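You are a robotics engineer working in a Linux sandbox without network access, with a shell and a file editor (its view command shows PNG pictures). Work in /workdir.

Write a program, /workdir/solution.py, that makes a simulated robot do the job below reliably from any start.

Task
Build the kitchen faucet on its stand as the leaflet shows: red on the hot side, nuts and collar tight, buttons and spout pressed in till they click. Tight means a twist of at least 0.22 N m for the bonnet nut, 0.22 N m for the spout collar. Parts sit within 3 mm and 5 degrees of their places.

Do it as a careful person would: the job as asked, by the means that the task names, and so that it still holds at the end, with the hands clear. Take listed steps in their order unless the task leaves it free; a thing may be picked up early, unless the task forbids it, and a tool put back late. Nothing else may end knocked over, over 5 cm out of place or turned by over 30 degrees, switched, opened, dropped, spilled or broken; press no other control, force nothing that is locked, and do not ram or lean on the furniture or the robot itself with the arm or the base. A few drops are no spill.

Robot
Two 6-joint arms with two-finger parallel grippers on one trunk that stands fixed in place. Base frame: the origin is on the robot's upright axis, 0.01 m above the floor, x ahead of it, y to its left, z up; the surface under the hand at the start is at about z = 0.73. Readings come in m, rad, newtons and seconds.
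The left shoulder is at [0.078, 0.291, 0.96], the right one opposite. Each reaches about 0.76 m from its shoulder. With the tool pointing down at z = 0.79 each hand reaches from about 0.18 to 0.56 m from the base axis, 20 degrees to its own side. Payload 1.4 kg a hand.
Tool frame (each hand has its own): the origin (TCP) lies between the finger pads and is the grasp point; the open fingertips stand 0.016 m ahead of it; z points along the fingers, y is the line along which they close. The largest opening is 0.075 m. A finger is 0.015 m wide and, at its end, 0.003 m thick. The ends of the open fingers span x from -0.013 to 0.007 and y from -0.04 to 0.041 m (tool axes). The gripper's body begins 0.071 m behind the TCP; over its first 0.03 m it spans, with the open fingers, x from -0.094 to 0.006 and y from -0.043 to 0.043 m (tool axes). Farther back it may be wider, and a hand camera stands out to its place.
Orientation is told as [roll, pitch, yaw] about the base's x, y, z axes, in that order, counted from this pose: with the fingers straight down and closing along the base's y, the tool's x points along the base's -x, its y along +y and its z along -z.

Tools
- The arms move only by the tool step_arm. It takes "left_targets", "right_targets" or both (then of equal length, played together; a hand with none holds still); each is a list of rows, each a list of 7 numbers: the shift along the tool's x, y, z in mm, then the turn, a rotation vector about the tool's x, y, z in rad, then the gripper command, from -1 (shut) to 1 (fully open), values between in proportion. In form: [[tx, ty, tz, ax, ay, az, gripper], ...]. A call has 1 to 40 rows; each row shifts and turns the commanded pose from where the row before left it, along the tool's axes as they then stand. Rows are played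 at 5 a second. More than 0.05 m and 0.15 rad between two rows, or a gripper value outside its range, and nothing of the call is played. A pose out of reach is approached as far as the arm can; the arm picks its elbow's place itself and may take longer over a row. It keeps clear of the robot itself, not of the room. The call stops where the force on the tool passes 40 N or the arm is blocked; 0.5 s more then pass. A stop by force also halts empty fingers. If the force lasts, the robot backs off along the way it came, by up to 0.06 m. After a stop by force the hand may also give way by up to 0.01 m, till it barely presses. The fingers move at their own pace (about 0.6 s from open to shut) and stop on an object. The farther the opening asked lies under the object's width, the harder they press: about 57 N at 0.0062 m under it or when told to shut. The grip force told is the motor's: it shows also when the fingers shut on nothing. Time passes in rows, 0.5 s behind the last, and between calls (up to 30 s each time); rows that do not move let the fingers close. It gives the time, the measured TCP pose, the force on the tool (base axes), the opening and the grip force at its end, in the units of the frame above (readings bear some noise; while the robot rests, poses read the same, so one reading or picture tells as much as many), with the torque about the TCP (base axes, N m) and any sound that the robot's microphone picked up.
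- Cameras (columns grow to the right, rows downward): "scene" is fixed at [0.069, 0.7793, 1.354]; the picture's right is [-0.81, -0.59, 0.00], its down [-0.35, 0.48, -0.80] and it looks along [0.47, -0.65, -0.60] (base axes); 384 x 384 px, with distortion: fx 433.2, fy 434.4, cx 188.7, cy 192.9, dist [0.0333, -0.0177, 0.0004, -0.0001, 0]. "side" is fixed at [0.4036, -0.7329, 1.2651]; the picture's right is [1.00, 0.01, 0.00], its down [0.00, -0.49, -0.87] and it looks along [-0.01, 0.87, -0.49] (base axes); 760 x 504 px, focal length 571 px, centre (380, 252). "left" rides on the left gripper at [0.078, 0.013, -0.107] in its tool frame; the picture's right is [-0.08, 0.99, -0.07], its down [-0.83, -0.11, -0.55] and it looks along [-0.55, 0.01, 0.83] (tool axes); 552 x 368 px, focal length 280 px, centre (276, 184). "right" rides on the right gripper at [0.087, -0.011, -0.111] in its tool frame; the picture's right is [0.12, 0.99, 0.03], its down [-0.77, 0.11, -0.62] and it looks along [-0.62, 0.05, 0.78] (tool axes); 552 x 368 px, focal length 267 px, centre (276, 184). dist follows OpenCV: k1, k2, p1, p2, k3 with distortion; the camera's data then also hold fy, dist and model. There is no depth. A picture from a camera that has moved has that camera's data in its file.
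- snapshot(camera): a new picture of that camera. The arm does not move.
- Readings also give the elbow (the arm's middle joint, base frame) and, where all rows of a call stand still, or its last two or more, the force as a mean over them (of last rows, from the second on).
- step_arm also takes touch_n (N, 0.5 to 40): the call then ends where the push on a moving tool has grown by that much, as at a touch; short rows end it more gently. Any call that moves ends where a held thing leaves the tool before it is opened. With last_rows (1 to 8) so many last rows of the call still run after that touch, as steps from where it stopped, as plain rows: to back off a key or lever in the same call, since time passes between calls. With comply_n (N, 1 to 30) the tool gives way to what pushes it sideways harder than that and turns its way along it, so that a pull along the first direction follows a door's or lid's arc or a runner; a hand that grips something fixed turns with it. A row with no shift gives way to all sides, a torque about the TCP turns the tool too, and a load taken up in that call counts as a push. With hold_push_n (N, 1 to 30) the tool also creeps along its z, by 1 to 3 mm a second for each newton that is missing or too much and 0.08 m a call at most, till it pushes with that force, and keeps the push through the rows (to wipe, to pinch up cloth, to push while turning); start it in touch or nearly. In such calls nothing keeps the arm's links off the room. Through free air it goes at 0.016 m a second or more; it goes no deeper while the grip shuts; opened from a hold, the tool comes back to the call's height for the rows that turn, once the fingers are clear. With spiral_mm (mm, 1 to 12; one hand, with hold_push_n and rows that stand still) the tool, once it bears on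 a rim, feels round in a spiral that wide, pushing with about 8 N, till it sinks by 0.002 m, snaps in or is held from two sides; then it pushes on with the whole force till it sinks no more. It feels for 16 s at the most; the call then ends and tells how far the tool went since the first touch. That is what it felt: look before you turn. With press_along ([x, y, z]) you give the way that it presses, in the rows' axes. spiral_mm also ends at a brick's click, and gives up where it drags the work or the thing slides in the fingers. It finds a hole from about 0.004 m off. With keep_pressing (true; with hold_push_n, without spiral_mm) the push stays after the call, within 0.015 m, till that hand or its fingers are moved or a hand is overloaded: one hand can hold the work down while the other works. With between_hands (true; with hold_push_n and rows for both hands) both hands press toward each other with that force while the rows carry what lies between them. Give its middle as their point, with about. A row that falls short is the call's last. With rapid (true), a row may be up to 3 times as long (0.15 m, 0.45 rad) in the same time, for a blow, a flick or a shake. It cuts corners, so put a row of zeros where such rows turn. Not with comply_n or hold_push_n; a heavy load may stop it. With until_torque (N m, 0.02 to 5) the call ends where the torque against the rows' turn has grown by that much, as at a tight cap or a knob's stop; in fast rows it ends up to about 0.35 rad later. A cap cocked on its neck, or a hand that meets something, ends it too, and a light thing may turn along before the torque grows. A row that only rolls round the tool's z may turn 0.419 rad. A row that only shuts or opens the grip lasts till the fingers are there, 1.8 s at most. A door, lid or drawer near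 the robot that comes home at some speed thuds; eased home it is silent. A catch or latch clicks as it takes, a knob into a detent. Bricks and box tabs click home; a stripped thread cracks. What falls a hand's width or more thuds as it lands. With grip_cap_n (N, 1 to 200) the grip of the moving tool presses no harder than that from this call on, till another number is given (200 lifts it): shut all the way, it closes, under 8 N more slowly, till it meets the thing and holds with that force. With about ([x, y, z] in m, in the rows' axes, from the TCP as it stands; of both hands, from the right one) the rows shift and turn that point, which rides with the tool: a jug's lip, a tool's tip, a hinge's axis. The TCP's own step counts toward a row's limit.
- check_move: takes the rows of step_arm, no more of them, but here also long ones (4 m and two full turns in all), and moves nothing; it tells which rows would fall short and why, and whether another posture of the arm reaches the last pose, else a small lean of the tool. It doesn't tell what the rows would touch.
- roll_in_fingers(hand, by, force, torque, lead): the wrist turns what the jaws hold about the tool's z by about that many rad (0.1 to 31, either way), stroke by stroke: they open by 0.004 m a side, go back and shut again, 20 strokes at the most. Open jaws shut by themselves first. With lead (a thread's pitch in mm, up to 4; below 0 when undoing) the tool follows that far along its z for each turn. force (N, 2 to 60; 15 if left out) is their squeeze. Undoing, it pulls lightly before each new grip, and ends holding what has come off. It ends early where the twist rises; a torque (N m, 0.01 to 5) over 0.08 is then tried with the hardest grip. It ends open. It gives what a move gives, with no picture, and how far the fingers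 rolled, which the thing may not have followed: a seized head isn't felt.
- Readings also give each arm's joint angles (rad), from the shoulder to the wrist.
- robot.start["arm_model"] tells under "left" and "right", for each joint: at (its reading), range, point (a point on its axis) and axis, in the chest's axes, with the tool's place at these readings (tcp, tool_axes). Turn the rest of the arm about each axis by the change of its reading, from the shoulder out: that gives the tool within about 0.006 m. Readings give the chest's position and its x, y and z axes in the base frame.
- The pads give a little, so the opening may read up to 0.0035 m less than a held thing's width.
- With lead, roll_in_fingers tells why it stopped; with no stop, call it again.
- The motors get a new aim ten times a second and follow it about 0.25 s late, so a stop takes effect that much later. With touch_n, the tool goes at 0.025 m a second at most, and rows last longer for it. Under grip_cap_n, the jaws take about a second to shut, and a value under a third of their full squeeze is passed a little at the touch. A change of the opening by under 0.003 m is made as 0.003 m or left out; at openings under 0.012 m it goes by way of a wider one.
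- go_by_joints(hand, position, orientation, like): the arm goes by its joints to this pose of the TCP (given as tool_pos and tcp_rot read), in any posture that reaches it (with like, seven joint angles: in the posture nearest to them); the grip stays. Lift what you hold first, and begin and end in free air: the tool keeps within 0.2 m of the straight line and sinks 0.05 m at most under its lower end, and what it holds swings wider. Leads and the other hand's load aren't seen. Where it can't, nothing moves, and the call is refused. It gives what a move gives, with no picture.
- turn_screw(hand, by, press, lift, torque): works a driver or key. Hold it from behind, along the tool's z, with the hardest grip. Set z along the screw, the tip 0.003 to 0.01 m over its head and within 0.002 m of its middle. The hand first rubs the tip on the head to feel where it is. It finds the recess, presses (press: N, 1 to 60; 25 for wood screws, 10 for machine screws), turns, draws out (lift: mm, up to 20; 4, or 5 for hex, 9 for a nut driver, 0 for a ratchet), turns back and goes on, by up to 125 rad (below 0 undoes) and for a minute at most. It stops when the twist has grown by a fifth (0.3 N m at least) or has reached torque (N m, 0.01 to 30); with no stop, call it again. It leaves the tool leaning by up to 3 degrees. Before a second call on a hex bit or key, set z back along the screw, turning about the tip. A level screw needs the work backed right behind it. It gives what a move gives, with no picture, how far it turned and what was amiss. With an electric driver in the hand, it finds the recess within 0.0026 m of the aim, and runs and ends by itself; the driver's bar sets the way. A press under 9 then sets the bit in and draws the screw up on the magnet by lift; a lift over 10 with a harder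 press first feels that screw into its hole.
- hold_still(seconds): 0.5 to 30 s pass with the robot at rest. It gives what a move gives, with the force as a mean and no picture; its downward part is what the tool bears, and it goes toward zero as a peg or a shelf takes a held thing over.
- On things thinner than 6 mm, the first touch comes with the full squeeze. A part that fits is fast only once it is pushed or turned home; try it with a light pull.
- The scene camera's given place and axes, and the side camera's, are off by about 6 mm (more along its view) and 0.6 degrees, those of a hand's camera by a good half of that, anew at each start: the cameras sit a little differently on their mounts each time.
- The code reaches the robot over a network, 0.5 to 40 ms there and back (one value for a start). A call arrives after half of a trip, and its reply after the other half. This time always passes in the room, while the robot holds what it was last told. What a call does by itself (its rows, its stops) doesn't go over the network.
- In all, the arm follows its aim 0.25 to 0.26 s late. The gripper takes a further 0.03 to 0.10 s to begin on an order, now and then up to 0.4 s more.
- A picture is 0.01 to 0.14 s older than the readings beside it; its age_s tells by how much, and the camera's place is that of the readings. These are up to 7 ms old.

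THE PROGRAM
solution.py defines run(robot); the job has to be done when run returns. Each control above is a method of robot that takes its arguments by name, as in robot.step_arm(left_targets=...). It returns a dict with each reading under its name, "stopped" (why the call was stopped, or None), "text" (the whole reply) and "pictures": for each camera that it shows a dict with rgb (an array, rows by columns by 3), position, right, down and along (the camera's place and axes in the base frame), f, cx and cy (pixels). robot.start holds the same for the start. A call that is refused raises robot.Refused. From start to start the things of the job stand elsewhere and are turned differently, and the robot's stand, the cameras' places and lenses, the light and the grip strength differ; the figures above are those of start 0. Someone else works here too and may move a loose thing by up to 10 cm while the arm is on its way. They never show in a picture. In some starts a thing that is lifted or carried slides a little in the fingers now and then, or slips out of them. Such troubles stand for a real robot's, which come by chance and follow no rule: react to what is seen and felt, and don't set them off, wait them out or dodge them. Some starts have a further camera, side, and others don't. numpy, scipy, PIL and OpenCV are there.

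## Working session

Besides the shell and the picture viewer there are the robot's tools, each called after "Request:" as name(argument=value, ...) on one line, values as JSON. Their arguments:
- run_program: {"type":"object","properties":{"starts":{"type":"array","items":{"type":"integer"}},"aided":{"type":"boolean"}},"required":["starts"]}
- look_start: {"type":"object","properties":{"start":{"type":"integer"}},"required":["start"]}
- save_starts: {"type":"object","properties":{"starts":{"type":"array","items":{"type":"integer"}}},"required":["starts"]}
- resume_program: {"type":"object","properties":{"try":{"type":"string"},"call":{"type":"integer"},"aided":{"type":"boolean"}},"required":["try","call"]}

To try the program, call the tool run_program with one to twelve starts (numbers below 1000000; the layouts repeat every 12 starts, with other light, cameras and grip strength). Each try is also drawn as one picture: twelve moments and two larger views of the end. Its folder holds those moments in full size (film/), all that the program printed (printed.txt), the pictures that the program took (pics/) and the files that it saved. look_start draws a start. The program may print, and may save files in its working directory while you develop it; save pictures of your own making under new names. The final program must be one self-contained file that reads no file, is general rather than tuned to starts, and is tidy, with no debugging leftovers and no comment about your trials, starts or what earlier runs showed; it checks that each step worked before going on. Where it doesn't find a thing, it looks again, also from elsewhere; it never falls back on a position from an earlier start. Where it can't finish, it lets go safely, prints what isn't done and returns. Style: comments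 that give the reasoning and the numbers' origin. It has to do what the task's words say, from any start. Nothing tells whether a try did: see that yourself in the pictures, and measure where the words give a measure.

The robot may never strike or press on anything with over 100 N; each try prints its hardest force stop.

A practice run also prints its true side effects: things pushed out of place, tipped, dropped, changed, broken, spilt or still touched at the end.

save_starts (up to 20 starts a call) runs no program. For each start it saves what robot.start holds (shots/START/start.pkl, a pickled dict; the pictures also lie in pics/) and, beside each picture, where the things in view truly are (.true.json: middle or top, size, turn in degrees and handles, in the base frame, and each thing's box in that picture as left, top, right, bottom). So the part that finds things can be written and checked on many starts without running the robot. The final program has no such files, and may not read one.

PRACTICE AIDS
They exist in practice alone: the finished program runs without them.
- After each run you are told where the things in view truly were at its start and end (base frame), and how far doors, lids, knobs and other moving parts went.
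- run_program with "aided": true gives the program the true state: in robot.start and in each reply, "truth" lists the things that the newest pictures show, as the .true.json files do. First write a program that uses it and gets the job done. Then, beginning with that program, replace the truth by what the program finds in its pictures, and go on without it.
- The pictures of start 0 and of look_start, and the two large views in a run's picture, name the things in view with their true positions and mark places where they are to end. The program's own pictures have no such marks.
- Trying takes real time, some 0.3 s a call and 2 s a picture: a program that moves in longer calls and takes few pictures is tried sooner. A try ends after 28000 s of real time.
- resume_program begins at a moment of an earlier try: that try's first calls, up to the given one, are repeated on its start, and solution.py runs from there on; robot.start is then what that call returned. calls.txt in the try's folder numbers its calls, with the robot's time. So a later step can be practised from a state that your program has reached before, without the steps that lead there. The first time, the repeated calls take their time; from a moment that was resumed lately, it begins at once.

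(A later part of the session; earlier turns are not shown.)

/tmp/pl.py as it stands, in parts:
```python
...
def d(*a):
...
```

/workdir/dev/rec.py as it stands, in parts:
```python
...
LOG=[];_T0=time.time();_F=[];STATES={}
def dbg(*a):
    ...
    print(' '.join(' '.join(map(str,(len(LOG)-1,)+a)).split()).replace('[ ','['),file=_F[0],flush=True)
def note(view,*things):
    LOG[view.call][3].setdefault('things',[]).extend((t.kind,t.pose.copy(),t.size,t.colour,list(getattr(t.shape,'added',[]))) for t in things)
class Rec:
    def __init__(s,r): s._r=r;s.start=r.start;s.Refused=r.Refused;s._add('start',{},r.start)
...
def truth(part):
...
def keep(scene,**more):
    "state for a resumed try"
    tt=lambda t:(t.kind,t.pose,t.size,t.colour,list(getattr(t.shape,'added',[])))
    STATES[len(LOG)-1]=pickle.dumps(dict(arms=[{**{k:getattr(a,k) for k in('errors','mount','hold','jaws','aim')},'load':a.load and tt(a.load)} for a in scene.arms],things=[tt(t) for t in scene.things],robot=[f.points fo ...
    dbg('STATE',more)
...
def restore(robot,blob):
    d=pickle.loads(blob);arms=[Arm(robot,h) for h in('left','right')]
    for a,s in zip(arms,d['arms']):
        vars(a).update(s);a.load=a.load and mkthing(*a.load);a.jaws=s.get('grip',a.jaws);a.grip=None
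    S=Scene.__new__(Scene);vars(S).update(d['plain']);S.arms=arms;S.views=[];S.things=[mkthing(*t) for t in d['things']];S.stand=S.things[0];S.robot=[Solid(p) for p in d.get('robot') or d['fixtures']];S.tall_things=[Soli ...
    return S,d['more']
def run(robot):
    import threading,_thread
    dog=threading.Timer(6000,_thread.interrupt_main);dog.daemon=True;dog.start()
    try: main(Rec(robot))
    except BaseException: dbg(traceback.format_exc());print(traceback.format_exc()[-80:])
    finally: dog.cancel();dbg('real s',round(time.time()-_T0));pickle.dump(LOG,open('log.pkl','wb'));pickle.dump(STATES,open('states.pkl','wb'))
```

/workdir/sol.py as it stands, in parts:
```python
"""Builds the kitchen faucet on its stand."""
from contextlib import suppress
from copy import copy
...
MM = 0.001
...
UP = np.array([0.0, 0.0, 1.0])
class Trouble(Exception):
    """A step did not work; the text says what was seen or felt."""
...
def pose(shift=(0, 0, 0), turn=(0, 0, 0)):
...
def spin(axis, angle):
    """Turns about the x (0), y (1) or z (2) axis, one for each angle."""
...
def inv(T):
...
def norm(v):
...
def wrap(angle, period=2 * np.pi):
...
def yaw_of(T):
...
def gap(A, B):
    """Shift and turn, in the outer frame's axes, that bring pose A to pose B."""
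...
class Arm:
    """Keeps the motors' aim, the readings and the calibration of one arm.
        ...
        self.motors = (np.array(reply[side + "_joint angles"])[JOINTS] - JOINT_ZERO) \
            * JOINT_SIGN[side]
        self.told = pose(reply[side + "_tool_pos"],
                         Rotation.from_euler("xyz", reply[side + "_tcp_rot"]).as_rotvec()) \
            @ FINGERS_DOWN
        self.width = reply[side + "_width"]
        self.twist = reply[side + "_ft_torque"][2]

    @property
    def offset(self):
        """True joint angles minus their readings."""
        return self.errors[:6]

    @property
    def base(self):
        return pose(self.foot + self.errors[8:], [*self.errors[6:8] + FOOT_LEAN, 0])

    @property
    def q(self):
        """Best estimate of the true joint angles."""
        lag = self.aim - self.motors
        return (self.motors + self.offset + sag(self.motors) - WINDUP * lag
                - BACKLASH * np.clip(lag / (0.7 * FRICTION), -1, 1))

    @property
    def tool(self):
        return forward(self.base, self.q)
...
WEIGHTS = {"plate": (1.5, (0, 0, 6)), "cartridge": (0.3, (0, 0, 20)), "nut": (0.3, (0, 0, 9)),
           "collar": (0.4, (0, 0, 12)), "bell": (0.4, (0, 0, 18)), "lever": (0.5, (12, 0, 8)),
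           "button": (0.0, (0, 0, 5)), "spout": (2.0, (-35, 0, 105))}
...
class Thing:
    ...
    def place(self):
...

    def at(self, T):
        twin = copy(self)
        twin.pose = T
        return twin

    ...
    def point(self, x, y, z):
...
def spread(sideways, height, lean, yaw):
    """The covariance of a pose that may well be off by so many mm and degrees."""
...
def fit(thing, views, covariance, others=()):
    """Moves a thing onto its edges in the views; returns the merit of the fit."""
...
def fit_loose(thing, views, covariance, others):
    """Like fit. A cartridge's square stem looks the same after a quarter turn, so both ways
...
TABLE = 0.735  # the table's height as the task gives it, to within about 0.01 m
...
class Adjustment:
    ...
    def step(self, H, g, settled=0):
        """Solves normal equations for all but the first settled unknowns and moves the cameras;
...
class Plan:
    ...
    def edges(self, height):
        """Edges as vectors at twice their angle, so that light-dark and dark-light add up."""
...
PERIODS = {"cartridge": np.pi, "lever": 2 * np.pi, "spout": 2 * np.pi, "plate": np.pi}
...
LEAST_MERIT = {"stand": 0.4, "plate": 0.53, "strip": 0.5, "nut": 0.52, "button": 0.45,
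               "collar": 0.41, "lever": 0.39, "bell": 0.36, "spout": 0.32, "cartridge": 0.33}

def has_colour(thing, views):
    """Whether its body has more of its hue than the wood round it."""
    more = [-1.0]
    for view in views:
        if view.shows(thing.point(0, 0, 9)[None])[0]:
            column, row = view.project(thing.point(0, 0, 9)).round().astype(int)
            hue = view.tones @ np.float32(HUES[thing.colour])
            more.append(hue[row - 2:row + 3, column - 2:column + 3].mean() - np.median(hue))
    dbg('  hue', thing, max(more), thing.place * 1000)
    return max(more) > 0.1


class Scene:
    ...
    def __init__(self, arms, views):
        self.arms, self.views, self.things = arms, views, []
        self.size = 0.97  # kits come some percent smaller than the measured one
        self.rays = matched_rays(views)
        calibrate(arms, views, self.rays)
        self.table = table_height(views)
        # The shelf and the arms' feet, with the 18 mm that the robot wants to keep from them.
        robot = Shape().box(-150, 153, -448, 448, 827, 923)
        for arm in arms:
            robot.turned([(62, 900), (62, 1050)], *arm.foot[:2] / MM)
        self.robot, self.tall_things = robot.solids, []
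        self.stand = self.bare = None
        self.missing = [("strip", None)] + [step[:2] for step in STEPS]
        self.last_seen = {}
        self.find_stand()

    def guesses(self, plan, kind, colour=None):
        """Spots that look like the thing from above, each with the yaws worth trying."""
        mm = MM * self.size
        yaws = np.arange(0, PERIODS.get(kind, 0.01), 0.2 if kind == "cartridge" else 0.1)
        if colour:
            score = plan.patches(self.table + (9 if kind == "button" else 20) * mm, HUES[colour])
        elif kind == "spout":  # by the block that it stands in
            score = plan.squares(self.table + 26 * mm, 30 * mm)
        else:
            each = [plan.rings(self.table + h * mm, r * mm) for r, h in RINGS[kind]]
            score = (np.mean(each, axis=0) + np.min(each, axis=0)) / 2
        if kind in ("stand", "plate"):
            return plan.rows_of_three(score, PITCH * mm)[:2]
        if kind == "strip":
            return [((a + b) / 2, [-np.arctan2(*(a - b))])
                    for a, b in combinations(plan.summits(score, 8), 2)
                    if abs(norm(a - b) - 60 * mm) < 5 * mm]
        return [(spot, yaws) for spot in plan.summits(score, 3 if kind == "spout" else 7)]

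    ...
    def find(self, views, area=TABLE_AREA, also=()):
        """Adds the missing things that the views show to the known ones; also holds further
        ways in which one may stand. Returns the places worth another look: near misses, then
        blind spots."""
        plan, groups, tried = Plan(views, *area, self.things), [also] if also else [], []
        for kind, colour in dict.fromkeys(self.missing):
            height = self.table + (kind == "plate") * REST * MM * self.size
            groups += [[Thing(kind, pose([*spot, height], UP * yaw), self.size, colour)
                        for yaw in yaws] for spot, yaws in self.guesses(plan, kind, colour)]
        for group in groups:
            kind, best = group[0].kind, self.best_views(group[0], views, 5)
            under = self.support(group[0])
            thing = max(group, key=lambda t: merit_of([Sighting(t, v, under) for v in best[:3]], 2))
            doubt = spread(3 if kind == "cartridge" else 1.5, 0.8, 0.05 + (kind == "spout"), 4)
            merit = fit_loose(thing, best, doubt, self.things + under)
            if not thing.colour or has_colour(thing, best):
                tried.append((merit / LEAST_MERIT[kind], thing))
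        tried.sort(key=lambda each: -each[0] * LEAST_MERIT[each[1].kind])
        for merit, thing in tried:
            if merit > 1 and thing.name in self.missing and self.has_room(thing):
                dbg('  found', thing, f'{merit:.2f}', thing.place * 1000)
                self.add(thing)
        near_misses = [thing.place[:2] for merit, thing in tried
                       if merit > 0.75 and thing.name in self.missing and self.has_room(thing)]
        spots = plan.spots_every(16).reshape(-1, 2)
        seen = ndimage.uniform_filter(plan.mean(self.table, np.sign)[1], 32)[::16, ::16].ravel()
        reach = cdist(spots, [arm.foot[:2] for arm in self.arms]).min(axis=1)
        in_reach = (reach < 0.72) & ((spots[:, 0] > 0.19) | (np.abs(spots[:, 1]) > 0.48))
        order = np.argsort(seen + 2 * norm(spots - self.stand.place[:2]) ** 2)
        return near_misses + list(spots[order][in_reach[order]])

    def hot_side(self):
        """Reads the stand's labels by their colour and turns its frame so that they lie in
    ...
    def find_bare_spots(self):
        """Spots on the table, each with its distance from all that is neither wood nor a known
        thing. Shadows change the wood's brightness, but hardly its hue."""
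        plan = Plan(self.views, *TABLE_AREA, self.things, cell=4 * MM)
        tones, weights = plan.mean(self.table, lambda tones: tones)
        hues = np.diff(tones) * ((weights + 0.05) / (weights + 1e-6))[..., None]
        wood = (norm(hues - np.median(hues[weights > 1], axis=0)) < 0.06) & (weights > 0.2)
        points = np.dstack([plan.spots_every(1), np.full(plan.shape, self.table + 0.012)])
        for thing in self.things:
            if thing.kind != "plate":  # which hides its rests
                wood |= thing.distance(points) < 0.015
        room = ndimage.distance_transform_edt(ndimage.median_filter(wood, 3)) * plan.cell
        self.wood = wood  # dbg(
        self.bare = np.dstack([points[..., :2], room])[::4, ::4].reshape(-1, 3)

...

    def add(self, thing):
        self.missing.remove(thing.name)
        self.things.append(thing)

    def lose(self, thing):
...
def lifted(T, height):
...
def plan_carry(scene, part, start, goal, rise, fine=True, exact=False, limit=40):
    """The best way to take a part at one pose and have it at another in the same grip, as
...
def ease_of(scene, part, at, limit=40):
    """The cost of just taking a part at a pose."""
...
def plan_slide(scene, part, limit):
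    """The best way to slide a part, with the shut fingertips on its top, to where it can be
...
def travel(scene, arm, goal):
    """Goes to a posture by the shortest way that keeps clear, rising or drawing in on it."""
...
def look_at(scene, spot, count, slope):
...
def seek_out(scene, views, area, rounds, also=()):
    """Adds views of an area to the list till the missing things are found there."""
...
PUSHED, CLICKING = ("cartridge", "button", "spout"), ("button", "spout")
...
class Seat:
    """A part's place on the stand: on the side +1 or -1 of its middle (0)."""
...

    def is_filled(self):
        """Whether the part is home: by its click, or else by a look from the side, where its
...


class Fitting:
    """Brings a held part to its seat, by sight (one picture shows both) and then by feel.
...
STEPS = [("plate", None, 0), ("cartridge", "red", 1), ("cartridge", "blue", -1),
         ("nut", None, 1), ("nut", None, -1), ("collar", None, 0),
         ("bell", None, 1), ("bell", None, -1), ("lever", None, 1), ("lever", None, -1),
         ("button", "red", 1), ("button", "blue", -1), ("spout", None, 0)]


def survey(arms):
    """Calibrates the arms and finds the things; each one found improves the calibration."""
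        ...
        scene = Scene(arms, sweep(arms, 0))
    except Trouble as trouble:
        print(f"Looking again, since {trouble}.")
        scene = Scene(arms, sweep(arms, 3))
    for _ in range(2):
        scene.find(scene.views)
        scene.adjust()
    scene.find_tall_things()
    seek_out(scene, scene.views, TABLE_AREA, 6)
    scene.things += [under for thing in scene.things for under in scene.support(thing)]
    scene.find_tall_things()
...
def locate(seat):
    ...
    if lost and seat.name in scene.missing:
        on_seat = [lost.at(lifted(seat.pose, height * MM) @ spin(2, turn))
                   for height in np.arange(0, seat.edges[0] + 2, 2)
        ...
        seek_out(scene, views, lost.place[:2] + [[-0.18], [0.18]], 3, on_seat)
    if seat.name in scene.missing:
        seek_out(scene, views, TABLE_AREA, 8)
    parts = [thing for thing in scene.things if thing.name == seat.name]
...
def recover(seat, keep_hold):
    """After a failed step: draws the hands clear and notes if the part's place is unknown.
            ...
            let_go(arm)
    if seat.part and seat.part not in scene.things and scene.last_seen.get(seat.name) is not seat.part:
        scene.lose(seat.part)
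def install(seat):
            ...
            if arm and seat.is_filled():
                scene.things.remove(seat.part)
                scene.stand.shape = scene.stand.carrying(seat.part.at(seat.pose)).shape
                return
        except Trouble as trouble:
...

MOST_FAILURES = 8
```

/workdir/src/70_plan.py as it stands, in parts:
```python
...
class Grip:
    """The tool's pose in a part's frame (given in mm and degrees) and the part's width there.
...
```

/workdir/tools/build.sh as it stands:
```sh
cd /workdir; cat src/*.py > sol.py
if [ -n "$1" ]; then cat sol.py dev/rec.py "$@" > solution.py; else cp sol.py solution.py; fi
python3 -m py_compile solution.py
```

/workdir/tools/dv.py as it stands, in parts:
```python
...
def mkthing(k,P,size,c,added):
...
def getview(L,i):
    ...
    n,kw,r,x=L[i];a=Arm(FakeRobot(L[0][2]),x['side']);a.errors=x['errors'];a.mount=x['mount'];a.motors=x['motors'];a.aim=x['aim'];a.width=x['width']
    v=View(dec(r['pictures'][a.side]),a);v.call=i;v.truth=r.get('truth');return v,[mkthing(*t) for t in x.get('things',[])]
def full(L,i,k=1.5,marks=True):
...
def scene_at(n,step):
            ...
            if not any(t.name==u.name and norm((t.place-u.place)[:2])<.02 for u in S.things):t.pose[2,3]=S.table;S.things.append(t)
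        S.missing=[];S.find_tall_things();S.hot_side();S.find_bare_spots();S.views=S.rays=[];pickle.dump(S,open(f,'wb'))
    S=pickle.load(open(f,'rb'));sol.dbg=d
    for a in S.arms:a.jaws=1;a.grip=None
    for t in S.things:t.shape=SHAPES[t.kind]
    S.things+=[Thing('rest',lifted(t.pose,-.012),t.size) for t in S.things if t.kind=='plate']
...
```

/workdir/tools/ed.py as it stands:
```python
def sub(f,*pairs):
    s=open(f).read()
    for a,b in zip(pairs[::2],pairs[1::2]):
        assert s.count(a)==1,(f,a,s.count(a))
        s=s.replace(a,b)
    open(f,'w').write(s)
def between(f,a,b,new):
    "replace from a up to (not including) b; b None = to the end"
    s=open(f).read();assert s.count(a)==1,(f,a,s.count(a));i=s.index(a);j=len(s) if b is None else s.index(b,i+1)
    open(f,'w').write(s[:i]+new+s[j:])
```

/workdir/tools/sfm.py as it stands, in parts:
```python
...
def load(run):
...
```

```bash
cd /workdir; cat > /tmp/e.py <<'E'
from ed import *
sub('src/00_head.py','from contextlib import suppress','from collections import Counter\nfrom contextlib import suppress')
sub('src/60_find.py','''        self.missing = [("strip", None)] + [step[:2] for step in STEPS]
        self.last_seen = {}
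''','''        self.wanted = Counter([("strip", None)] + [step[:2] for step in STEPS])
        self.last_seen = {}
''','''                self.add(thing)
''','''                self.things.append(thing)
''','''        for thing in self.things:
            if thing is not but and norm(''','''        lost = [self.last_seen[name] for name in self.missing if name in self.last_seen]
        for thing in self.things + lost:
            if thing is not but and norm(''')
between('src/60_find.py','    def add(self, thing):','    @property\n    def headroom','''    @property
    def missing(self):
        known = self.things + [arm.load for arm in self.arms if arm.load]
        return list(self.wanted - Counter(thing.name for thing in known))

    def lose(self, thing):
        if thing in self.things:
            self.things.remove(thing)
        self.last_seen[thing.name] = thing

''')
sub('src/60_find.py','in dict.fromkeys(self.missing):','in self.missing:')
between('src/85_fitting.py','    def is_filled(self):','class Fitting','''    def ways_to_stand(self, part):
        """The part at all heights and turns at which it may have come to rest here."""
        return [part.at(lifted(self.pose, height * MM) @ spin(2, yaw))
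                for height in np.arange(0, self.edges[0] + 2, 2) for yaw in yaws_of(part.kind)]

    def inspect(self):
        """Looks at the part from the side, where its height shows best."""
        scene, part = self.scene, self.part
        views = look_at(scene, part.middle + 5 * MM * UP, 1 + (part.kind == "spout"), slope=55)
        stand = copy(scene.stand)
        seen = part.at(stand.pose @ self.on_stand @ spin(2, yaw_of(inv(self.pose) @ part.pose)))
        for view in views:  # each is put right by the stand
            stand.pose = scene.stand.pose
            fit(stand, [view], spread(3, 2.5, 0.6, 0.4), [part])
            view.pose = scene.stand.pose @ inv(stand.pose) @ view.pose
        merit = fit_loose(seen, views, spread(0.5, 3.5, 1.5, 4), [scene.stand])
        [note(view, seen, scene.stand) for view in views]
        dbg(f'SIDE {merit:.2f}', gap(self.pose, seen.pose) * 1000, truth(part))
        if merit < 0.8 * LEAST_MERIT[part.kind]:
            scene.lose(part)
            raise Trouble(f"the {part} is not seen on its seat")
        part.pose, self.looks = seen.pose, self.looks + 1

    def is_filled(self):
        """Whether the part is home, by its click or its height, and turned the right way. One
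        that looks a little off each time it has been fitted is only seen so."""
        part = self.part
        if part.kind == "button" and self.clicked:
            return True
        self.inspect()
        low = gap(self.pose, part.pose)[2] < (1.8 + 0.5 * self.looks) * MM
        turn = wrap(yaw_of(inv(self.pose) @ part.pose), PERIODS.get(part.kind, 1e-9))
        return (self.clicked if part.kind in CLICKING else low) \\
            and abs(turn) < np.radians(2.5 + 0.5 * self.looks)


''')
sub('src/50_fit.py','''    def at(self, T):
        twin''','''    @property
    def middle(self):
        return self.point(*WEIGHTS[self.kind][1])

    def at(self, T):
        twin''')
sub('src/60_find.py','''        yaws = np.arange(0, PERIODS.get(kind, 0.01), 0.2 if kind == "cartridge" else 0.1)
''','','return [(spot, yaws) for spot in','return [(spot, yaws_of(kind)) for spot in','''def has_colour(''','''def yaws_of(kind):
    """The turns to try; a fit finds its way from the nearest."""
    return np.arange(0, PERIODS.get(kind, 0.01), 0.2 if kind == "cartridge" else 0.1)


def has_colour(''')
between('src/90_job.py','        on_seat = [lost.at','    if seat.name in scene.missing:\n        seek_out(scene, views, TABLE','''        seek_out(scene, views, lost.place[:2] + [[-0.18], [0.18]], 3, seat.ways_to_stand(lost))
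''')
sub('src/90_job.py',' and scene.last_seen.get(seat.name) is not seat.part:',':','''    scene.things += [under''','''    del scene.wanted["strip", None]  # only wanted as a look-alike of the parts
    scene.things += [under''','''                scene.things.remove(seat.part)
''','''                scene.things.remove(seat.part)
                scene.wanted[seat.name] -= 1
''','''        except Trouble as trouble:
            failures += 1
            dbg('TROUBLE', trouble)
            with suppress(Trouble):
                recover(seat, keep_hold=failures % 2 or seat.name[0] == "spout")
            if failures == MOST_FAILURES:
                raise
''','''        except FAILURES as trouble:
            failures += 1
            dbg('TROUBLE', trouble if isinstance(trouble, Trouble) else traceback.format_exc())
            if failures == MOST_FAILURES:
                raise
            with suppress(*FAILURES):
                recover(seat, keep_hold=failures % 2 or seat.name[0] == "spout")
''','''

MOST_FAILURES = 8
''','''

def run(robot):
    arms, seat, done = [Arm(robot, side) for side in ("left", "right")], None, 0
    try:
        scene = survey(arms)
        hot = scene.hot_side()
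        for kind, colour, side in STEPS:
            seat = Seat(scene, kind, colour, side * hot)
            dbg(keep(scene, n=done, hot=hot))
            install(seat)
            done += 1
    except FAILURES as trouble:
        left = ", ".join(f"{colour or ''} {kind}".strip() for kind, colour, _ in STEPS[done:])
        print(f"Stopped, since {trouble}. Not fitted: {left}.")
        if seat:
            with suppress(*FAILURES):
                recover(seat, keep_hold=False)
    else:
        print("The faucet is built.")
    for arm in arms if seat else ():
        with suppress(*FAILURES):
            travel(scene, arm, arm.parking)
''','''def survey(arms):''','''# A fit or a plan that has nothing to go on ends in one of the latter two.
FAILURES = (Trouble, ValueError, IndexError)
MOST_FAILURES = 8  # at one step


def survey(arms):''','''None, 0)]


# A fit''','''None, 0)]
# A fit''')
sub('dev/rec.py','missing=scene.missing,','wanted=dict(scene.wanted),last_seen=[tt(t) for t in scene.last_seen.values()],',"S.last_seen={};S.missing=d.get('missing',[])","S.last_seen={(t[0],t[3]):mkthing(*t) for t in d.get('last_seen',[])};S.wanted=Counter(d.get('wanted') or [s[:2] for s in STEPS[d['more'].get('n',0):]])",
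'def run(robot):','job=run\ndef run(robot):',
"def note(view,*things):\n","def note(view,*things):\n    LOG[view.call][3]['pose']=view.pose.copy()\n")
sub('tools/dv.py',"S.missing=[];S.find_tall","S.wanted=Counter();S.last_seen={};S.find_tall","    for a in S.arms:a.jaws=1;a.grip=None\n","    S.wanted=Counter();S.last_seen={}\n    for a in S.arms:a.jaws=1;a.grip=None\n","v.call=i;v.truth=r.get('truth');return v,","v.pose=x.get('pose',v.pose);v.call=i;v.truth=r.get('truth');return v,")
E
PYTHONPATH=tools python3 /tmp/e.py
cat > dev/m8.py <<'E'

MOST_FAILURES=4
def main(robot):
    if 'BLOB' not in globals(): return job(robot)
    S,more=restore(robot,BLOB)
    hot=more.get('hot',1)
    for n,(kind,colour,y) in list(enumerate(STEPS))[more['n']:]:
        keep(S,n=n,hot=hot);install(Seat(S,kind,colour,y*hot))
    for a in S.arms:travel(S,a,a.parking)
    print('DONE')
E
tools/build.sh dev/m8.py; python3 tools/lint.py sol.py | tail; grep -n "free" src/40_view.py; cat src/55_calib.py | sed -n 75,116p; cat /tmp/pl.py
```

```text
undefined traceback in install
undefined keep in run
unused {'run'}
unread {'wood'}
unset set()
49:    def free(self):
51:        free = self.uncovered([apply(self.tool, corners) for corners in hand_solids(self.width)])
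52:        return cv2.erode(free, np.ones((5, 5), np.uint8), borderValue=0)
56:        rows, columns = self.free.shape
57:        return self.free[row.clip(0, rows - 1), column.clip(0, columns - 1)] > 0
63:            cv2.cvtColor(self.rgb, cv2.COLOR_RGB2GRAY), self.free)
79:        rows, columns = np.indices(self.free.shape)
83:        weight = np.maximum(steep - 0.3, 0).reshape(rows.shape) ** 2 * self.free * (0.1 + bare)
        step[settled:] = np.linalg.solve(H[settled:, settled:], g[settled:])
        for each, change in zip(self.arms + self.views, np.split(step, self.starts[1:])):
            each.errors = each.errors + change
        for view in self.views:
            view.place_camera()
        return step[self.first:]

    def meeting(self, rays, allowed):
        """Normal equations that make matched sight lines meet, to within allowed pixels."""
        first, ray_a, second, ray_b = rays
        poses, allowed = np.array([view.pose for view in self.views]), allowed / self.views[0].f
        a = np.einsum("nij,nj->ni", poses[first, :3, :3], ray_a)
        b = np.einsum("nij,nj->ni", poses[second, :3, :3], ray_b)
        between = poses[second, :3, 3] - poses[first, :3, 3]
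        length = norm(np.cross(between, a + b)) / 2
        miss = (between * np.cross(a, b)).sum(axis=1) / length
        weight = 1 / (1 + (miss / (2 * allowed)) ** 2) / (1.5 * allowed)
        slopes = np.c_[-np.cross(a, b), np.cross(a, np.cross(b, between)), np.cross(a, b),
                       np.cross(b, np.cross(between, a))] * (weight / length)[:, None]
        at = np.c_[6 * first[:, None] + np.arange(6), 6 * second[:, None] + np.arange(6)]
        J = sparse.csr_matrix((slopes.ravel(), at.ravel(), np.arange(len(at) + 1) * 12),
                              shape=(len(at), 6 * len(poses)))
        link = np.vstack([self.link(k) for k in range(len(poses))])
        return link.T @ ((J.T @ J) @ link), -link.T @ (J.T @ (miss * weight))


def calibrate(arms, views, rays):
    """A first calibration, from the wood's grain and whatever else two views share."""
    adjustment = Adjustment(arms, views)
    for allowed in np.r_[np.geomspace(25, 0.7, 14), [0.7] * 3]:
        adjustment.step(*adjustment.meeting(rays, allowed))


def register(arms, old, new):
    """Makes new views agree with calibrated ones."""
    rays, adjustment = matched_rays(old + new, len(old)), Adjustment(arms, old + new)
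    settled = adjustment.starts[len(arms) + len(old)]
    adjustment.doubt[settled:] *= 3
    for allowed in (8, 5, 3, 2, 1.3, 1, 0.7, 0.7):
        adjustment.step(*adjustment.meeting(rays, allowed), settled)


from dv import *
import time
n=int(sys.argv[1]);S=scene_at(n,0)[0];out=[];t0=time.time()
def d(*a):
    if a[0]=='PART':
        if a[2]>5 or a[1].kind=='spout':out.append(f'{str(a[1])[-6:]} {a[2]} {a[3] and a[3][0][0]+str(a[3][1])};')
    elif a[0]=='RELAY':out.append(f'[{a[2][0]}{a[3]} {a[4]}+{a[5]}]')
    else:out.append('<'+' '.join(map(str,a))+'>')
sol.dbg=d
def pu(S,arm,part,grip):S.things.remove(part);arm.load=part;arm.grip=grip
def hv(S,arm,place,rise,exact):p=arm.load;p.pose=best_turn(S,arm,p,place,arm.grip,rise,exact)[1]@inv(arm.grip.tool)
def sd(S,arm,place):hv(S,arm,place,.03,False);S.things.append(arm.load);arm.load=None
def sl(S,arm,p,tool,shift):p.pose=pose(shift)@p.pose
def sw(S,arm,p,g,t):p.pose=p.pose@spin(2,t)
sol.pick_up=sol.grasp=pu;sol.set_down=sd;sol.hover=hv;sol.slide=sl;sol.swivel=sw
for k,c,y in STEPS+STEPS[-1:]:
    seat=Seat(S,k,c,y)
    try:
        for _ in range(5):
            arm=take(seat)
            if arm:arm.load=None;break
    except Trouble as e:out.append(str(e))
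    if k=='spout':S.things.append(seat.part)
    else:S.stand.shape=S.stand.carrying(Thing(k,seat.pose,S.size)).shape
print(n,*out,round(time.time()-t0),flush=True)
```

```bash
cd /workdir; cat tools/lay.sh; ls /tmp/e_*.pkl | wc -l; timeout 570 tools/lay.sh /tmp/pl.py 2>&1 | sort -n | cut -c1-600
```

```text
cd /workdir; export OMP_NUM_THREADS=1 OPENBLAS_NUM_THREADS=1; s=$1; shift
echo ${@:-$(seq 0 11)} | xargs -P2 -n1 ./py $s
9
0 plate 12.5 l-15; bell 6.7 l35; [r25 0.0+0.4] lever 8.3 l5; [l15 0.0+0.9] button 12.4 l0; <FREE 1.2 left 5 [ 0. 15.  0.] 0.75> spout 5.4 r60; spout 1.7 l10; 33
1 plate 51.2 l45; [l20 5.5+8.9] plate 8.9 l-5; tridge 9.2 l25; [l50 1.3+2.3] nut 14.1 l40; [l40 4.4+1.3] lever inf None; <MAKE WAY 3.3 right 55 -70.0> lever inf None; [r50 1.8+0.7] spout 6.8 r55; spout 3.9 l20; 53
2 plate 10.3 l-10; lever inf None; <MAKE WAY 3.0 right 60 45.0> lever inf None; [r50 1.0+7.2] lever 7.2 l35; [l40 0.3+0.1] spout 9.2 r60; spout 1.6 l0; 42
3 plate 8.4 l-5; bell 18.5 l45; [l55 1.0+0.4] button 9.6 l-10; spout 6.1 r65; spout 1.5 l0; 35
4 plate 34.9 r40; [l35 5.5+8.9] plate 8.9 l0; nut 5.1 l30; [l30 1.1+1.3] spout 4.6 r60; spout 8.4 l15; 28
5 plate 26.9 l40; [l20 3.0+8.4] plate 8.4 l-10; nut 8.0 l30; [l35 2.0+1.3] lever inf None; [l50 0.9+0.1] spout 4.8 r60; spout 1.6 l5; 31
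6 plate 15.9 l-20; [l20 3.0+8.9] plate 8.9 l-10; collar 9.0 l35; [l40 3.0+0.5] bell 6.6 l35; [r35 0.1+0.4] lever 7.7 l35; [l40 0.2+0.1] button 25.4 l10; <FREE 4.6 left 30 [ 20.  -34.6   0. ] 0.96> button 6.7 l20; spout 4.8 r60; spout 1.7 l10; 49
7 plate inf None; [l35 3.5+8.6] plate 8.6 l-5; bell inf None; [r55 1.8+0.4] bell 6.1 r35; [r0 0.0+0.7] lever inf None; [l50 2.9+0.5] button 11.7 l35; [l35 3.7+2.8] spout 3.7 r65; spout 2.1 l15; 32
8 plate 8.6 l-5; bell inf None; no hand can take the bell where it is button 8.1 l-5; spout 11.3 l65; spout 1.5 l0; 43
9 plate 9.1 l15; nut 8.7 l35; [l35 2.2+1.3] bell inf None; <MAKE WAY 1.6 right 60 -70.0> bell 12.6 r35; [r50 0.8+0.4] button 6.6 l30; [l35 0.2+2.3] spout 4.6 r60; spout 1.6 l0; 32
10 plate inf None; [l25 4.9+9.1] plate 9.1 l-10; tridge 5.2 l25; nut 20.9 l45; [l45 5.3+1.3] bell 7.8 l35; [r-5 0.0+0.6] button inf None; <FREE 28.6 left 15 [20.  34.6  0. ] 0.54> button 26.1 l20; <FREE 2.5 left 25 [34.6 20.   0. ] 0.89> button 5.6 l30; [l30 0.1+2.6] spout 3.7 r65; spout 2.2 l20; 46
11 plate 44.2 l40; [l25 3.1+8.6] plate 8.6 l-5; bell 10.5 r40; [r0 0.0+0.4] lever 14.3 l40; [l40 0.4+0.2] button 8.9 l35; [l40 0.2+2.9] spout 4.9 r60; spout 1.7 l5; 29
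```

```bash
cd /workdir; cat > /tmp/a.py <<'E'
from dv import *
S,seat,p=scene_at(8,6)
for t in S.things:
    print(t,t.place*1000,round(np.degrees(yaw_of(t.pose))),[round(norm((t.place-a.foot)[:2])*1000) for a in S.arms])
print([ (s.points.min(0)*1000,s.points.max(0)*1000) for s in S.tall_things])
for b in [t for t in S.things if t.kind=='bell']:
    print(b.place*1000,ease_of(S,b,b.pose))
    sp=[t for t in S.things if t.kind=='spout'][0];P=sp.pose
    if ease_of(S,b,b.pose)>10:
        for turn in (45,-45,70,-70,100,-100,140,-140,180):
            sp.pose=P@spin(2,np.radians(turn));print(turn,ease_of(S,b,b.pose,100),end='; ')
            sp.pose=P;print(plan_carry(S,sp,P,P@spin(2,np.radians(turn)),0,False,True)[0])
        S.things.remove(sp);print('nospout',plan_carry(S,b,b.pose,None,0,False,limit=100));S.things.append(sp)
        print(plan_slide(S,b,100))
E
./py /tmp/a.py; ls shots/8/pics
```

```text
stand [306.2 477.3 754.6] 44 [303, 815]
blue button [224.8 829.  754.6] 0 [554, 1141]
strip [224.5 720.6 754.6] -136 [452, 1034]
lever [571.4 398.2 754.6] 159 [521, 865]
lever [274.6 159.5 754.6] 13 [256, 507]
bell [489.6 299.9 754.6] -1 [430, 738]
spout [689.4 257.1 754.6] -47 [631, 841]
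bell [747.5 298.7 754.6] 0 [687, 912]
block [680.2 258.4 754.6] 44 [622, 835]
red button [182.2 464.1 754.6] 0 [205, 774]
rest [412.  547.9 754.1] 30 [431, 918]
[(array([442. , 616.1, 754.6]), array([528.5, 661.9, 862.6]))]
[489.6 299.9 754.6] 3.977231764740816e-05
[747.5 298.7 754.6] inf
45 12.411108664097565; inf
-45 inf; 13.851675548468139
70 11.306346760509351; inf
-70 inf; 10.149830099150257
100 11.198050299587392; inf
-100 inf; 14.80252395548902
140 11.076695978734001; inf
-140 inf; inf
180 11.709243520395022; inf
nospout (np.float64(1.1945555667020407), <sol.Arm object at 0x7f01494e3230>, <sol.Grip object at 0x7f01482080c0>)
(inf, None, None, None)
000_left.json
000_left.png
000_left.true.json
000_right.json
000_right.png
000_right.true.json
000_scene.json
000_scene.png
000_scene.true.json
000_side.json
000_side.png
000_side.true.json
```

```bash
cd /workdir; cat > /tmp/a.py <<'E'
from dv import *
a=cv2.imread('shots/8/pics/000_side.png');b=cv2.imread('shots/8/pics/000_scene.png')
print(a.shape,b.shape)
cv2.imwrite('v/a.png',np.hstack([cv2.resize(a[20:260,260:620],None,fx=2.4,fy=2.4),cv2.resize(b,None,fx=1.5,fy=1.5)]))
import json
for t in json.load(open('shots/8/pics/000_side.true.json')):
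    print(t if isinstance(t,str) else (t['name'],t['centre'],t['yaw'],t['size']))
E
./py /tmp/a.py
```

```text
(504, 760, 3) (384, 384, 3)
time_s
things
```

View /workdir/v/a.png

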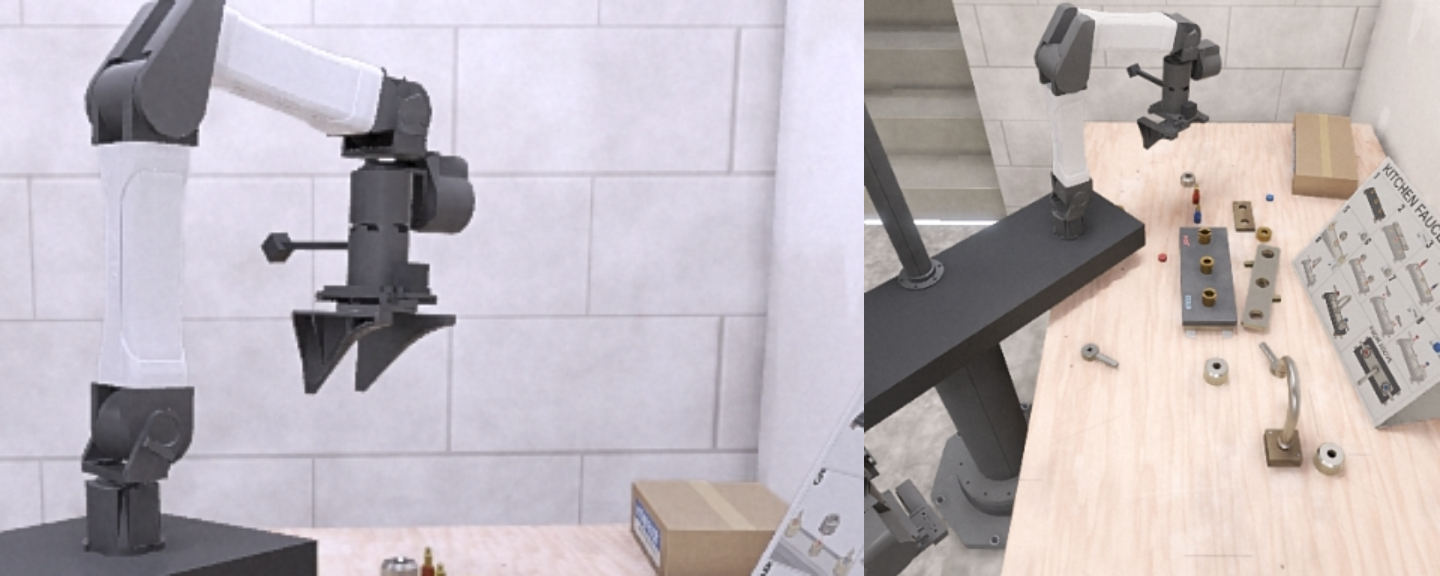

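```bash
cd /workdir; cat > /tmp/e.py <<'E'
from ed import *
between('src/70_plan.py','''    if part.kind == "spout":
        return [Grip(part, 19.4, z''','    width, heights = {"nut"','''    if part.kind == "spout":  # by the riser or the arc, whose far side only serves to turn it
        return [Grip(part, 19.4, z, yaw, tilt, cost=0.5) for z in (50, 65, 85, 105)
                for tilt in range(20, 66, 5) for yaw in yaws] + \\
               [Grip(part, 19.4, 113 + 55 * np.sin(a), yaw, tilt, x=55 * np.cos(a) - 55,
                     cost=a + 12 * (a > 1))
                for a in (0.1, 0.4, 0.7, 1.6, 2.3) for tilt in range(-20, 70, 5) for yaw in (0, 180)]
''')
E
PYTHONPATH=tools python3 /tmp/e.py; tools/build.sh dev/m8.py; timeout 500 tools/lay.sh /tmp/pl.py 8 2 2>&1 | cut -c1-500
```

```text
2 plate 10.3 l-10; lever inf None; <MAKE WAY 3.0 right 60 45.0> lever inf None; [r50 1.0+7.2] lever 7.2 l35; [l40 0.3+0.1] spout 9.2 r60; spout 1.6 l0; 39
8 plate 8.6 l-5; bell inf None; <MAKE WAY 17.7 left 45 70.0> bell 44.3 l55; <FREE 4.4 left 55 [-20.   34.6   0. ] 0.39> bell 17.9 l45; [l50 1.2+0.4] button 8.1 l-5; spout 17.3 l35; spout 1.5 l0; 51
```

```bash
cd /workdir; tools/build.sh dev/m8.py
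```

```text
(no output)
```

Request:
run_program(starts=[32,26,28,33,35], aided=true)

```text
start 32: the program ran to its end; ended at 1119 s after 589 calls; force stops 0; side effects: none; picture: runs/031_start32/film.png
truly, at the start (base frame, m): deck plate middle [0.418, 0.55, 0.762], turned -60.0 degrees; hot cartridge middle [0.098, 0.682, 0.774], turned -141.0 degrees; trim bell middle [0.497, 0.3, 0.76], turned 97.0 degrees; faucet lever middle [0.556, 0.408, 0.752], turned 160.0 degrees; cold cartridge middle [0.155, 0.626, 0.774], turned -124.0 degrees; trim bell middle [0.757, 0.3, 0.76], turned 14.0 degrees; faucet lever middle [0.305, 0.164, 0.752], turned 13.0 degrees; bonnet nut middle [0.311, 0.699, 0.753], turned -118.0 degrees; hot button middle [0.188, 0.464, 0.75], turned 114.0 degrees; cold button middle [0.229, 0.833, 0.75], turned 116.0 degrees; spout collar middle [0.024, 0.731, 0.757], turned -98.0 degrees; gooseneck spout middle [0.651, 0.297, 0.832], turned -136.0 degrees
truly, at the end (base frame, m): deck plate middle [0.312, 0.477, 0.79], turned 134.0 degrees; hot cartridge middle [0.244, 0.549, 0.82], turned 134.0 degrees; trim bell middle [0.243, 0.548, 0.812], turned 161.0 degrees; faucet lever middle [0.556, 0.408, 0.752], turned 160.0 degrees; cold cartridge middle [0.381, 0.409, 0.82], turned 134.0 degrees; trim bell middle [0.757, 0.3, 0.76], turned 14.0 degrees; faucet lever middle [0.305, 0.164, 0.752], turned 13.0 degrees; bonnet nut middle [0.381, 0.409, 0.81], turned -33.0 degrees; hot button middle [0.188, 0.464, 0.75], turned 114.0 degrees; cold button middle [0.229, 0.833, 0.75], turned 116.0 degrees; spout collar middle [0.312, 0.478, 0.809], turned -45.0 degrees; gooseneck spout middle [0.651, 0.297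, 0.832], turned -136.0 degrees
Stopped, since no hand can take the bell where it is. Not fitted: bell, lever, lever, red button, blue button, spout.

start 26: the program ran to its end; ended at 570 s after 285 calls; force stops 0; side effects: none; picture: runs/031_start26/film.png
truly, at the start (base frame, m): deck plate middle [0.565, 0.183, 0.757], turned -97.0 degrees; hot cartridge middle [0.387, 0.553, 0.768], turned 133.0 degrees; trim bell middle [0.497, -0.162, 0.755], turned -3.0 degrees; faucet lever middle [0.333, 0.168, 0.747], turned -34.0 degrees; cold cartridge middle [0.475, 0.51, 0.768], turned -83.0 degrees; trim bell middle [0.464, -0.018, 0.755], turned -14.0 degrees; faucet lever middle [0.723, -0.144, 0.747], turned -44.0 degrees; bonnet nut middle [0.227, 0.193, 0.748], turned 27.0 degrees; hot button middle [0.5, 0.36, 0.745], turned 147.0 degrees; bonnet nut middle [0.405, 0.403, 0.748], turned -30.0 degrees; cold button middle [0.581, 0.462, 0.745], turned -129.0 degrees; spout collar middle [0.304, 0.454, 0.752], turned 69.0 degrees; gooseneck spout middle [0.594, -0.168, 0.826], turned -175.0 degrees
truly, at the end (base frame, m): deck plate middle [0.447, 0.188, 0.785], turned 95.0 degrees; hot cartridge middle [0.438, 0.284, 0.814], turned 94.0 degrees; trim bell middle [0.497, -0.162, 0.755], turned -3.0 degrees; faucet lever middle [0.333, 0.168, 0.747], turned -34.0 degrees; cold cartridge middle [0.456, 0.093, 0.814], turned -85.0 degrees; trim bell middle [0.464, -0.018, 0.755], turned -14.0 degrees; faucet lever middle [0.723, -0.144, 0.747], turned -44.0 degrees; bonnet nut middle [0.227, 0.193, 0.748], turned 27.0 degrees; hot button middle [0.5, 0.36, 0.745], turned 147.0 degrees; bonnet nut middle [0.438, 0.284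, 0.804], turned -136.0 degrees; cold button middle [0.581, 0.462, 0.745], turned -129.0 degrees; spout collar middle [0.304, 0.454, 0.752], turned 69.0 degrees; gooseneck spout middle [0.594, -0.168, 0.826], turned -175.0 degrees
Stopped, since the left arm fell short. Not fitted: nut, collar, bell, bell, lever, lever, red button, blue button, spout.

start 28: the program ran to its end; ended at 2348 s after 1373 calls; force stops 0; side effects: none; picture: runs/031_start28/film.png
truly, at the start (base frame, m): deck plate middle [0.623, 0.098, 0.75], turned -107.0 degrees; hot cartridge middle [0.253, 0.221, 0.762], turned 6.0 degrees; trim bell middle [0.364, 0.14, 0.748], turned -31.0 degrees; faucet lever middle [0.294, 0.017, 0.74], turned 177.0 degrees; cold cartridge middle [0.562, 0.261, 0.762], turned 89.0 degrees; trim bell middle [0.444, 0.501, 0.748], turned -165.0 degrees; faucet lever middle [0.498, -0.174, 0.74], turned -60.0 degrees; bonnet nut middle [0.621, 0.46, 0.741], turned -140.0 degrees; hot button middle [0.37, 0.202, 0.738], turned -95.0 degrees; bonnet nut middle [0.447, 0.35, 0.741], turned -83.0 degrees; cold button middle [0.48, 0.312, 0.738], turned -136.0 degrees; spout collar middle [0.431, -0.314, 0.745], turned -71.0 degrees; gooseneck spout middle [0.56, -0.291, 0.822], turned 173.0 degrees
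truly, at the end (base frame, m): deck plate middle [0.488, 0.087, 0.779], turned -96.0 degrees; trim bell middle [0.477, -0.012, 0.801], turned -49.0 degrees; faucet lever middle [0.503, 0.209, 0.826], turned 83.0 degrees; cold cartridge middle [0.477, -0.013, 0.809], turned 84.0 degrees; trim bell middle [0.499, 0.184, 0.801], turned 148.0 degrees; faucet lever middle [0.475, -0.038, 0.826], turned -96.0 degrees; bonnet nut middle [0.5, 0.185, 0.799], turned 84.0 degrees; hot button middle [0.5, 0.185, 0.84], turned -133.0 degrees; bonnet nut middle [0.477, -0.013, 0.799], turned 143.0 degrees; cold button middle [0.477, -0.013, 0.84], turned 171.0 degrees; spout collar middle [0.489, 0.086, 0.798], turned -147.0 degrees; gooseneck spout middle [0.436, 0.091, 0.872], turned -96.0 degrees
The faucet is built.

start 33: the program ran to its end; ended at 1892 s after 1112 calls; force stops 0; side effects: none; picture: runs/031_start33/film.png
truly, at the start (base frame, m): deck plate middle [0.568, 0.212, 0.755], turned -68.0 degrees; hot cartridge middle [0.351, 0.159, 0.766], turned -27.0 degrees; trim bell middle [0.668, -0.101, 0.753], turned -179.0 degrees; faucet lever middle [0.355, -0.13, 0.745], turned 175.0 degrees; cold cartridge middle [0.512, 0.358, 0.766], turned 135.0 degrees; trim bell middle [0.505, -0.02, 0.753], turned 15.0 degrees; faucet lever middle [0.293, 0.062, 0.745], turned 148.0 degrees; bonnet nut middle [0.657, 0.495, 0.746], turned 137.0 degrees; hot button middle [0.359, 0.283, 0.743], turned -88.0 degrees; bonnet nut middle [0.287, 0.276, 0.746], turned -135.0 degrees; cold button middle [0.439, 0.441, 0.743], turned -74.0 degrees; spout collar middle [0.384, 0.38, 0.75], turned -108.0 degrees; gooseneck spout middle [0.621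, -0.146, 0.824], turned -171.0 degrees
truly, at the end (base frame, m): deck plate middle [0.448, 0.199, 0.783], turned -81.0 degrees; hot cartridge middle [0.434, 0.293, 0.811], turned -81.0 degrees; trim bell middle [0.465, 0.104, 0.804], turned -66.0 degrees; faucet lever middle [0.467, 0.08, 0.828], turned -81.0 degrees; cold cartridge middle [0.464, 0.104, 0.811], turned 98.0 degrees; trim bell middle [0.433, 0.293, 0.804], turned 42.0 degrees; faucet lever middle [0.43, 0.317, 0.828], turned 99.0 degrees; bonnet nut middle [0.434, 0.293, 0.801], turned 61.0 degrees; hot button middle [0.434, 0.293, 0.841], turned -124.0 degrees; bonnet nut middle [0.464, 0.104, 0.801], turned -178.0 degrees; cold button middle [0.464, 0.104, 0.841], turned -110.0 degrees; spout collar middle [0.449, 0.199, 0.801], turned 116.0 degrees; gooseneck spout middle [0.399, 0.191, 0.872], turned -82.0 degrees
The faucet is built.

start 35: the program ran to its end; ended at 2949 s after 1336 calls; force stops 0; side effects: fct lever1 on the floor; picture: runs/031_start35/film.png
truly, at the start (base frame, m): deck plate middle [0.593, 0.295, 0.751], turned -97.0 degrees; hot cartridge middle [0.532, 0.381, 0.763], turned -81.0 degrees; trim bell middle [0.356, -0.093, 0.75], turned -153.0 degrees; faucet lever middle [0.356, -0.002, 0.741], turned -149.0 degrees; cold cartridge middle [0.304, 0.286, 0.763], turned -144.0 degrees; trim bell middle [0.481, -0.211, 0.75], turned -178.0 degrees; faucet lever middle [0.605, 0.091, 0.741], turned -147.0 degrees; bonnet nut middle [0.467, 0.632, 0.742], turned 49.0 degrees; hot button middle [0.354, 0.387, 0.739], turned 9.0 degrees; bonnet nut middle [0.483, 0.546, 0.742], turned 44.0 degrees; cold button middle [0.635, 0.53,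 0.739], turned 125.0 degrees; spout collar middle [0.431, 0.487, 0.746], turned -3.0 degrees; gooseneck spout middle [0.61, -0.094, 0.822], turned -176.0 degrees
truly, at the end (base frame, m): deck plate middle [0.467, 0.262, 0.78], turned -86.0 degrees; hot cartridge middle [0.461, 0.361, 0.809], turned -87.0 degrees; trim bell middle [0.461, 0.36, 0.802], turned -104.0 degrees; faucet lever middle [0.459, 0.386, 0.825], turned 93.0 degrees; cold cartridge middle [0.475, 0.165, 0.809], turned -86.0 degrees; trim bell middle [0.477, 0.165, 0.802], turned -99.0 degrees; faucet lever middle [-0.069, 0.591, 0.001], turned -99.0 degrees; bonnet nut middle [0.461, 0.361, 0.799], turned -48.0 degrees; hot button middle [0.354, 0.387, 0.739], turned 9.0 degrees; bonnet nut middle [0.476, 0.165, 0.799], turned -67.0 degrees; cold button middle [0.635, 0.53, 0.739], turned 125.0 degrees; spout collar middle [0.468, 0.263, 0.798], turned -80.0 degrees; gooseneck spout middle [0.61, -0.094, 0.822], turned -176.0 degrees
Stopped, since the lever is not to be found. Not fitted: lever, red button, blue button, spout.
```

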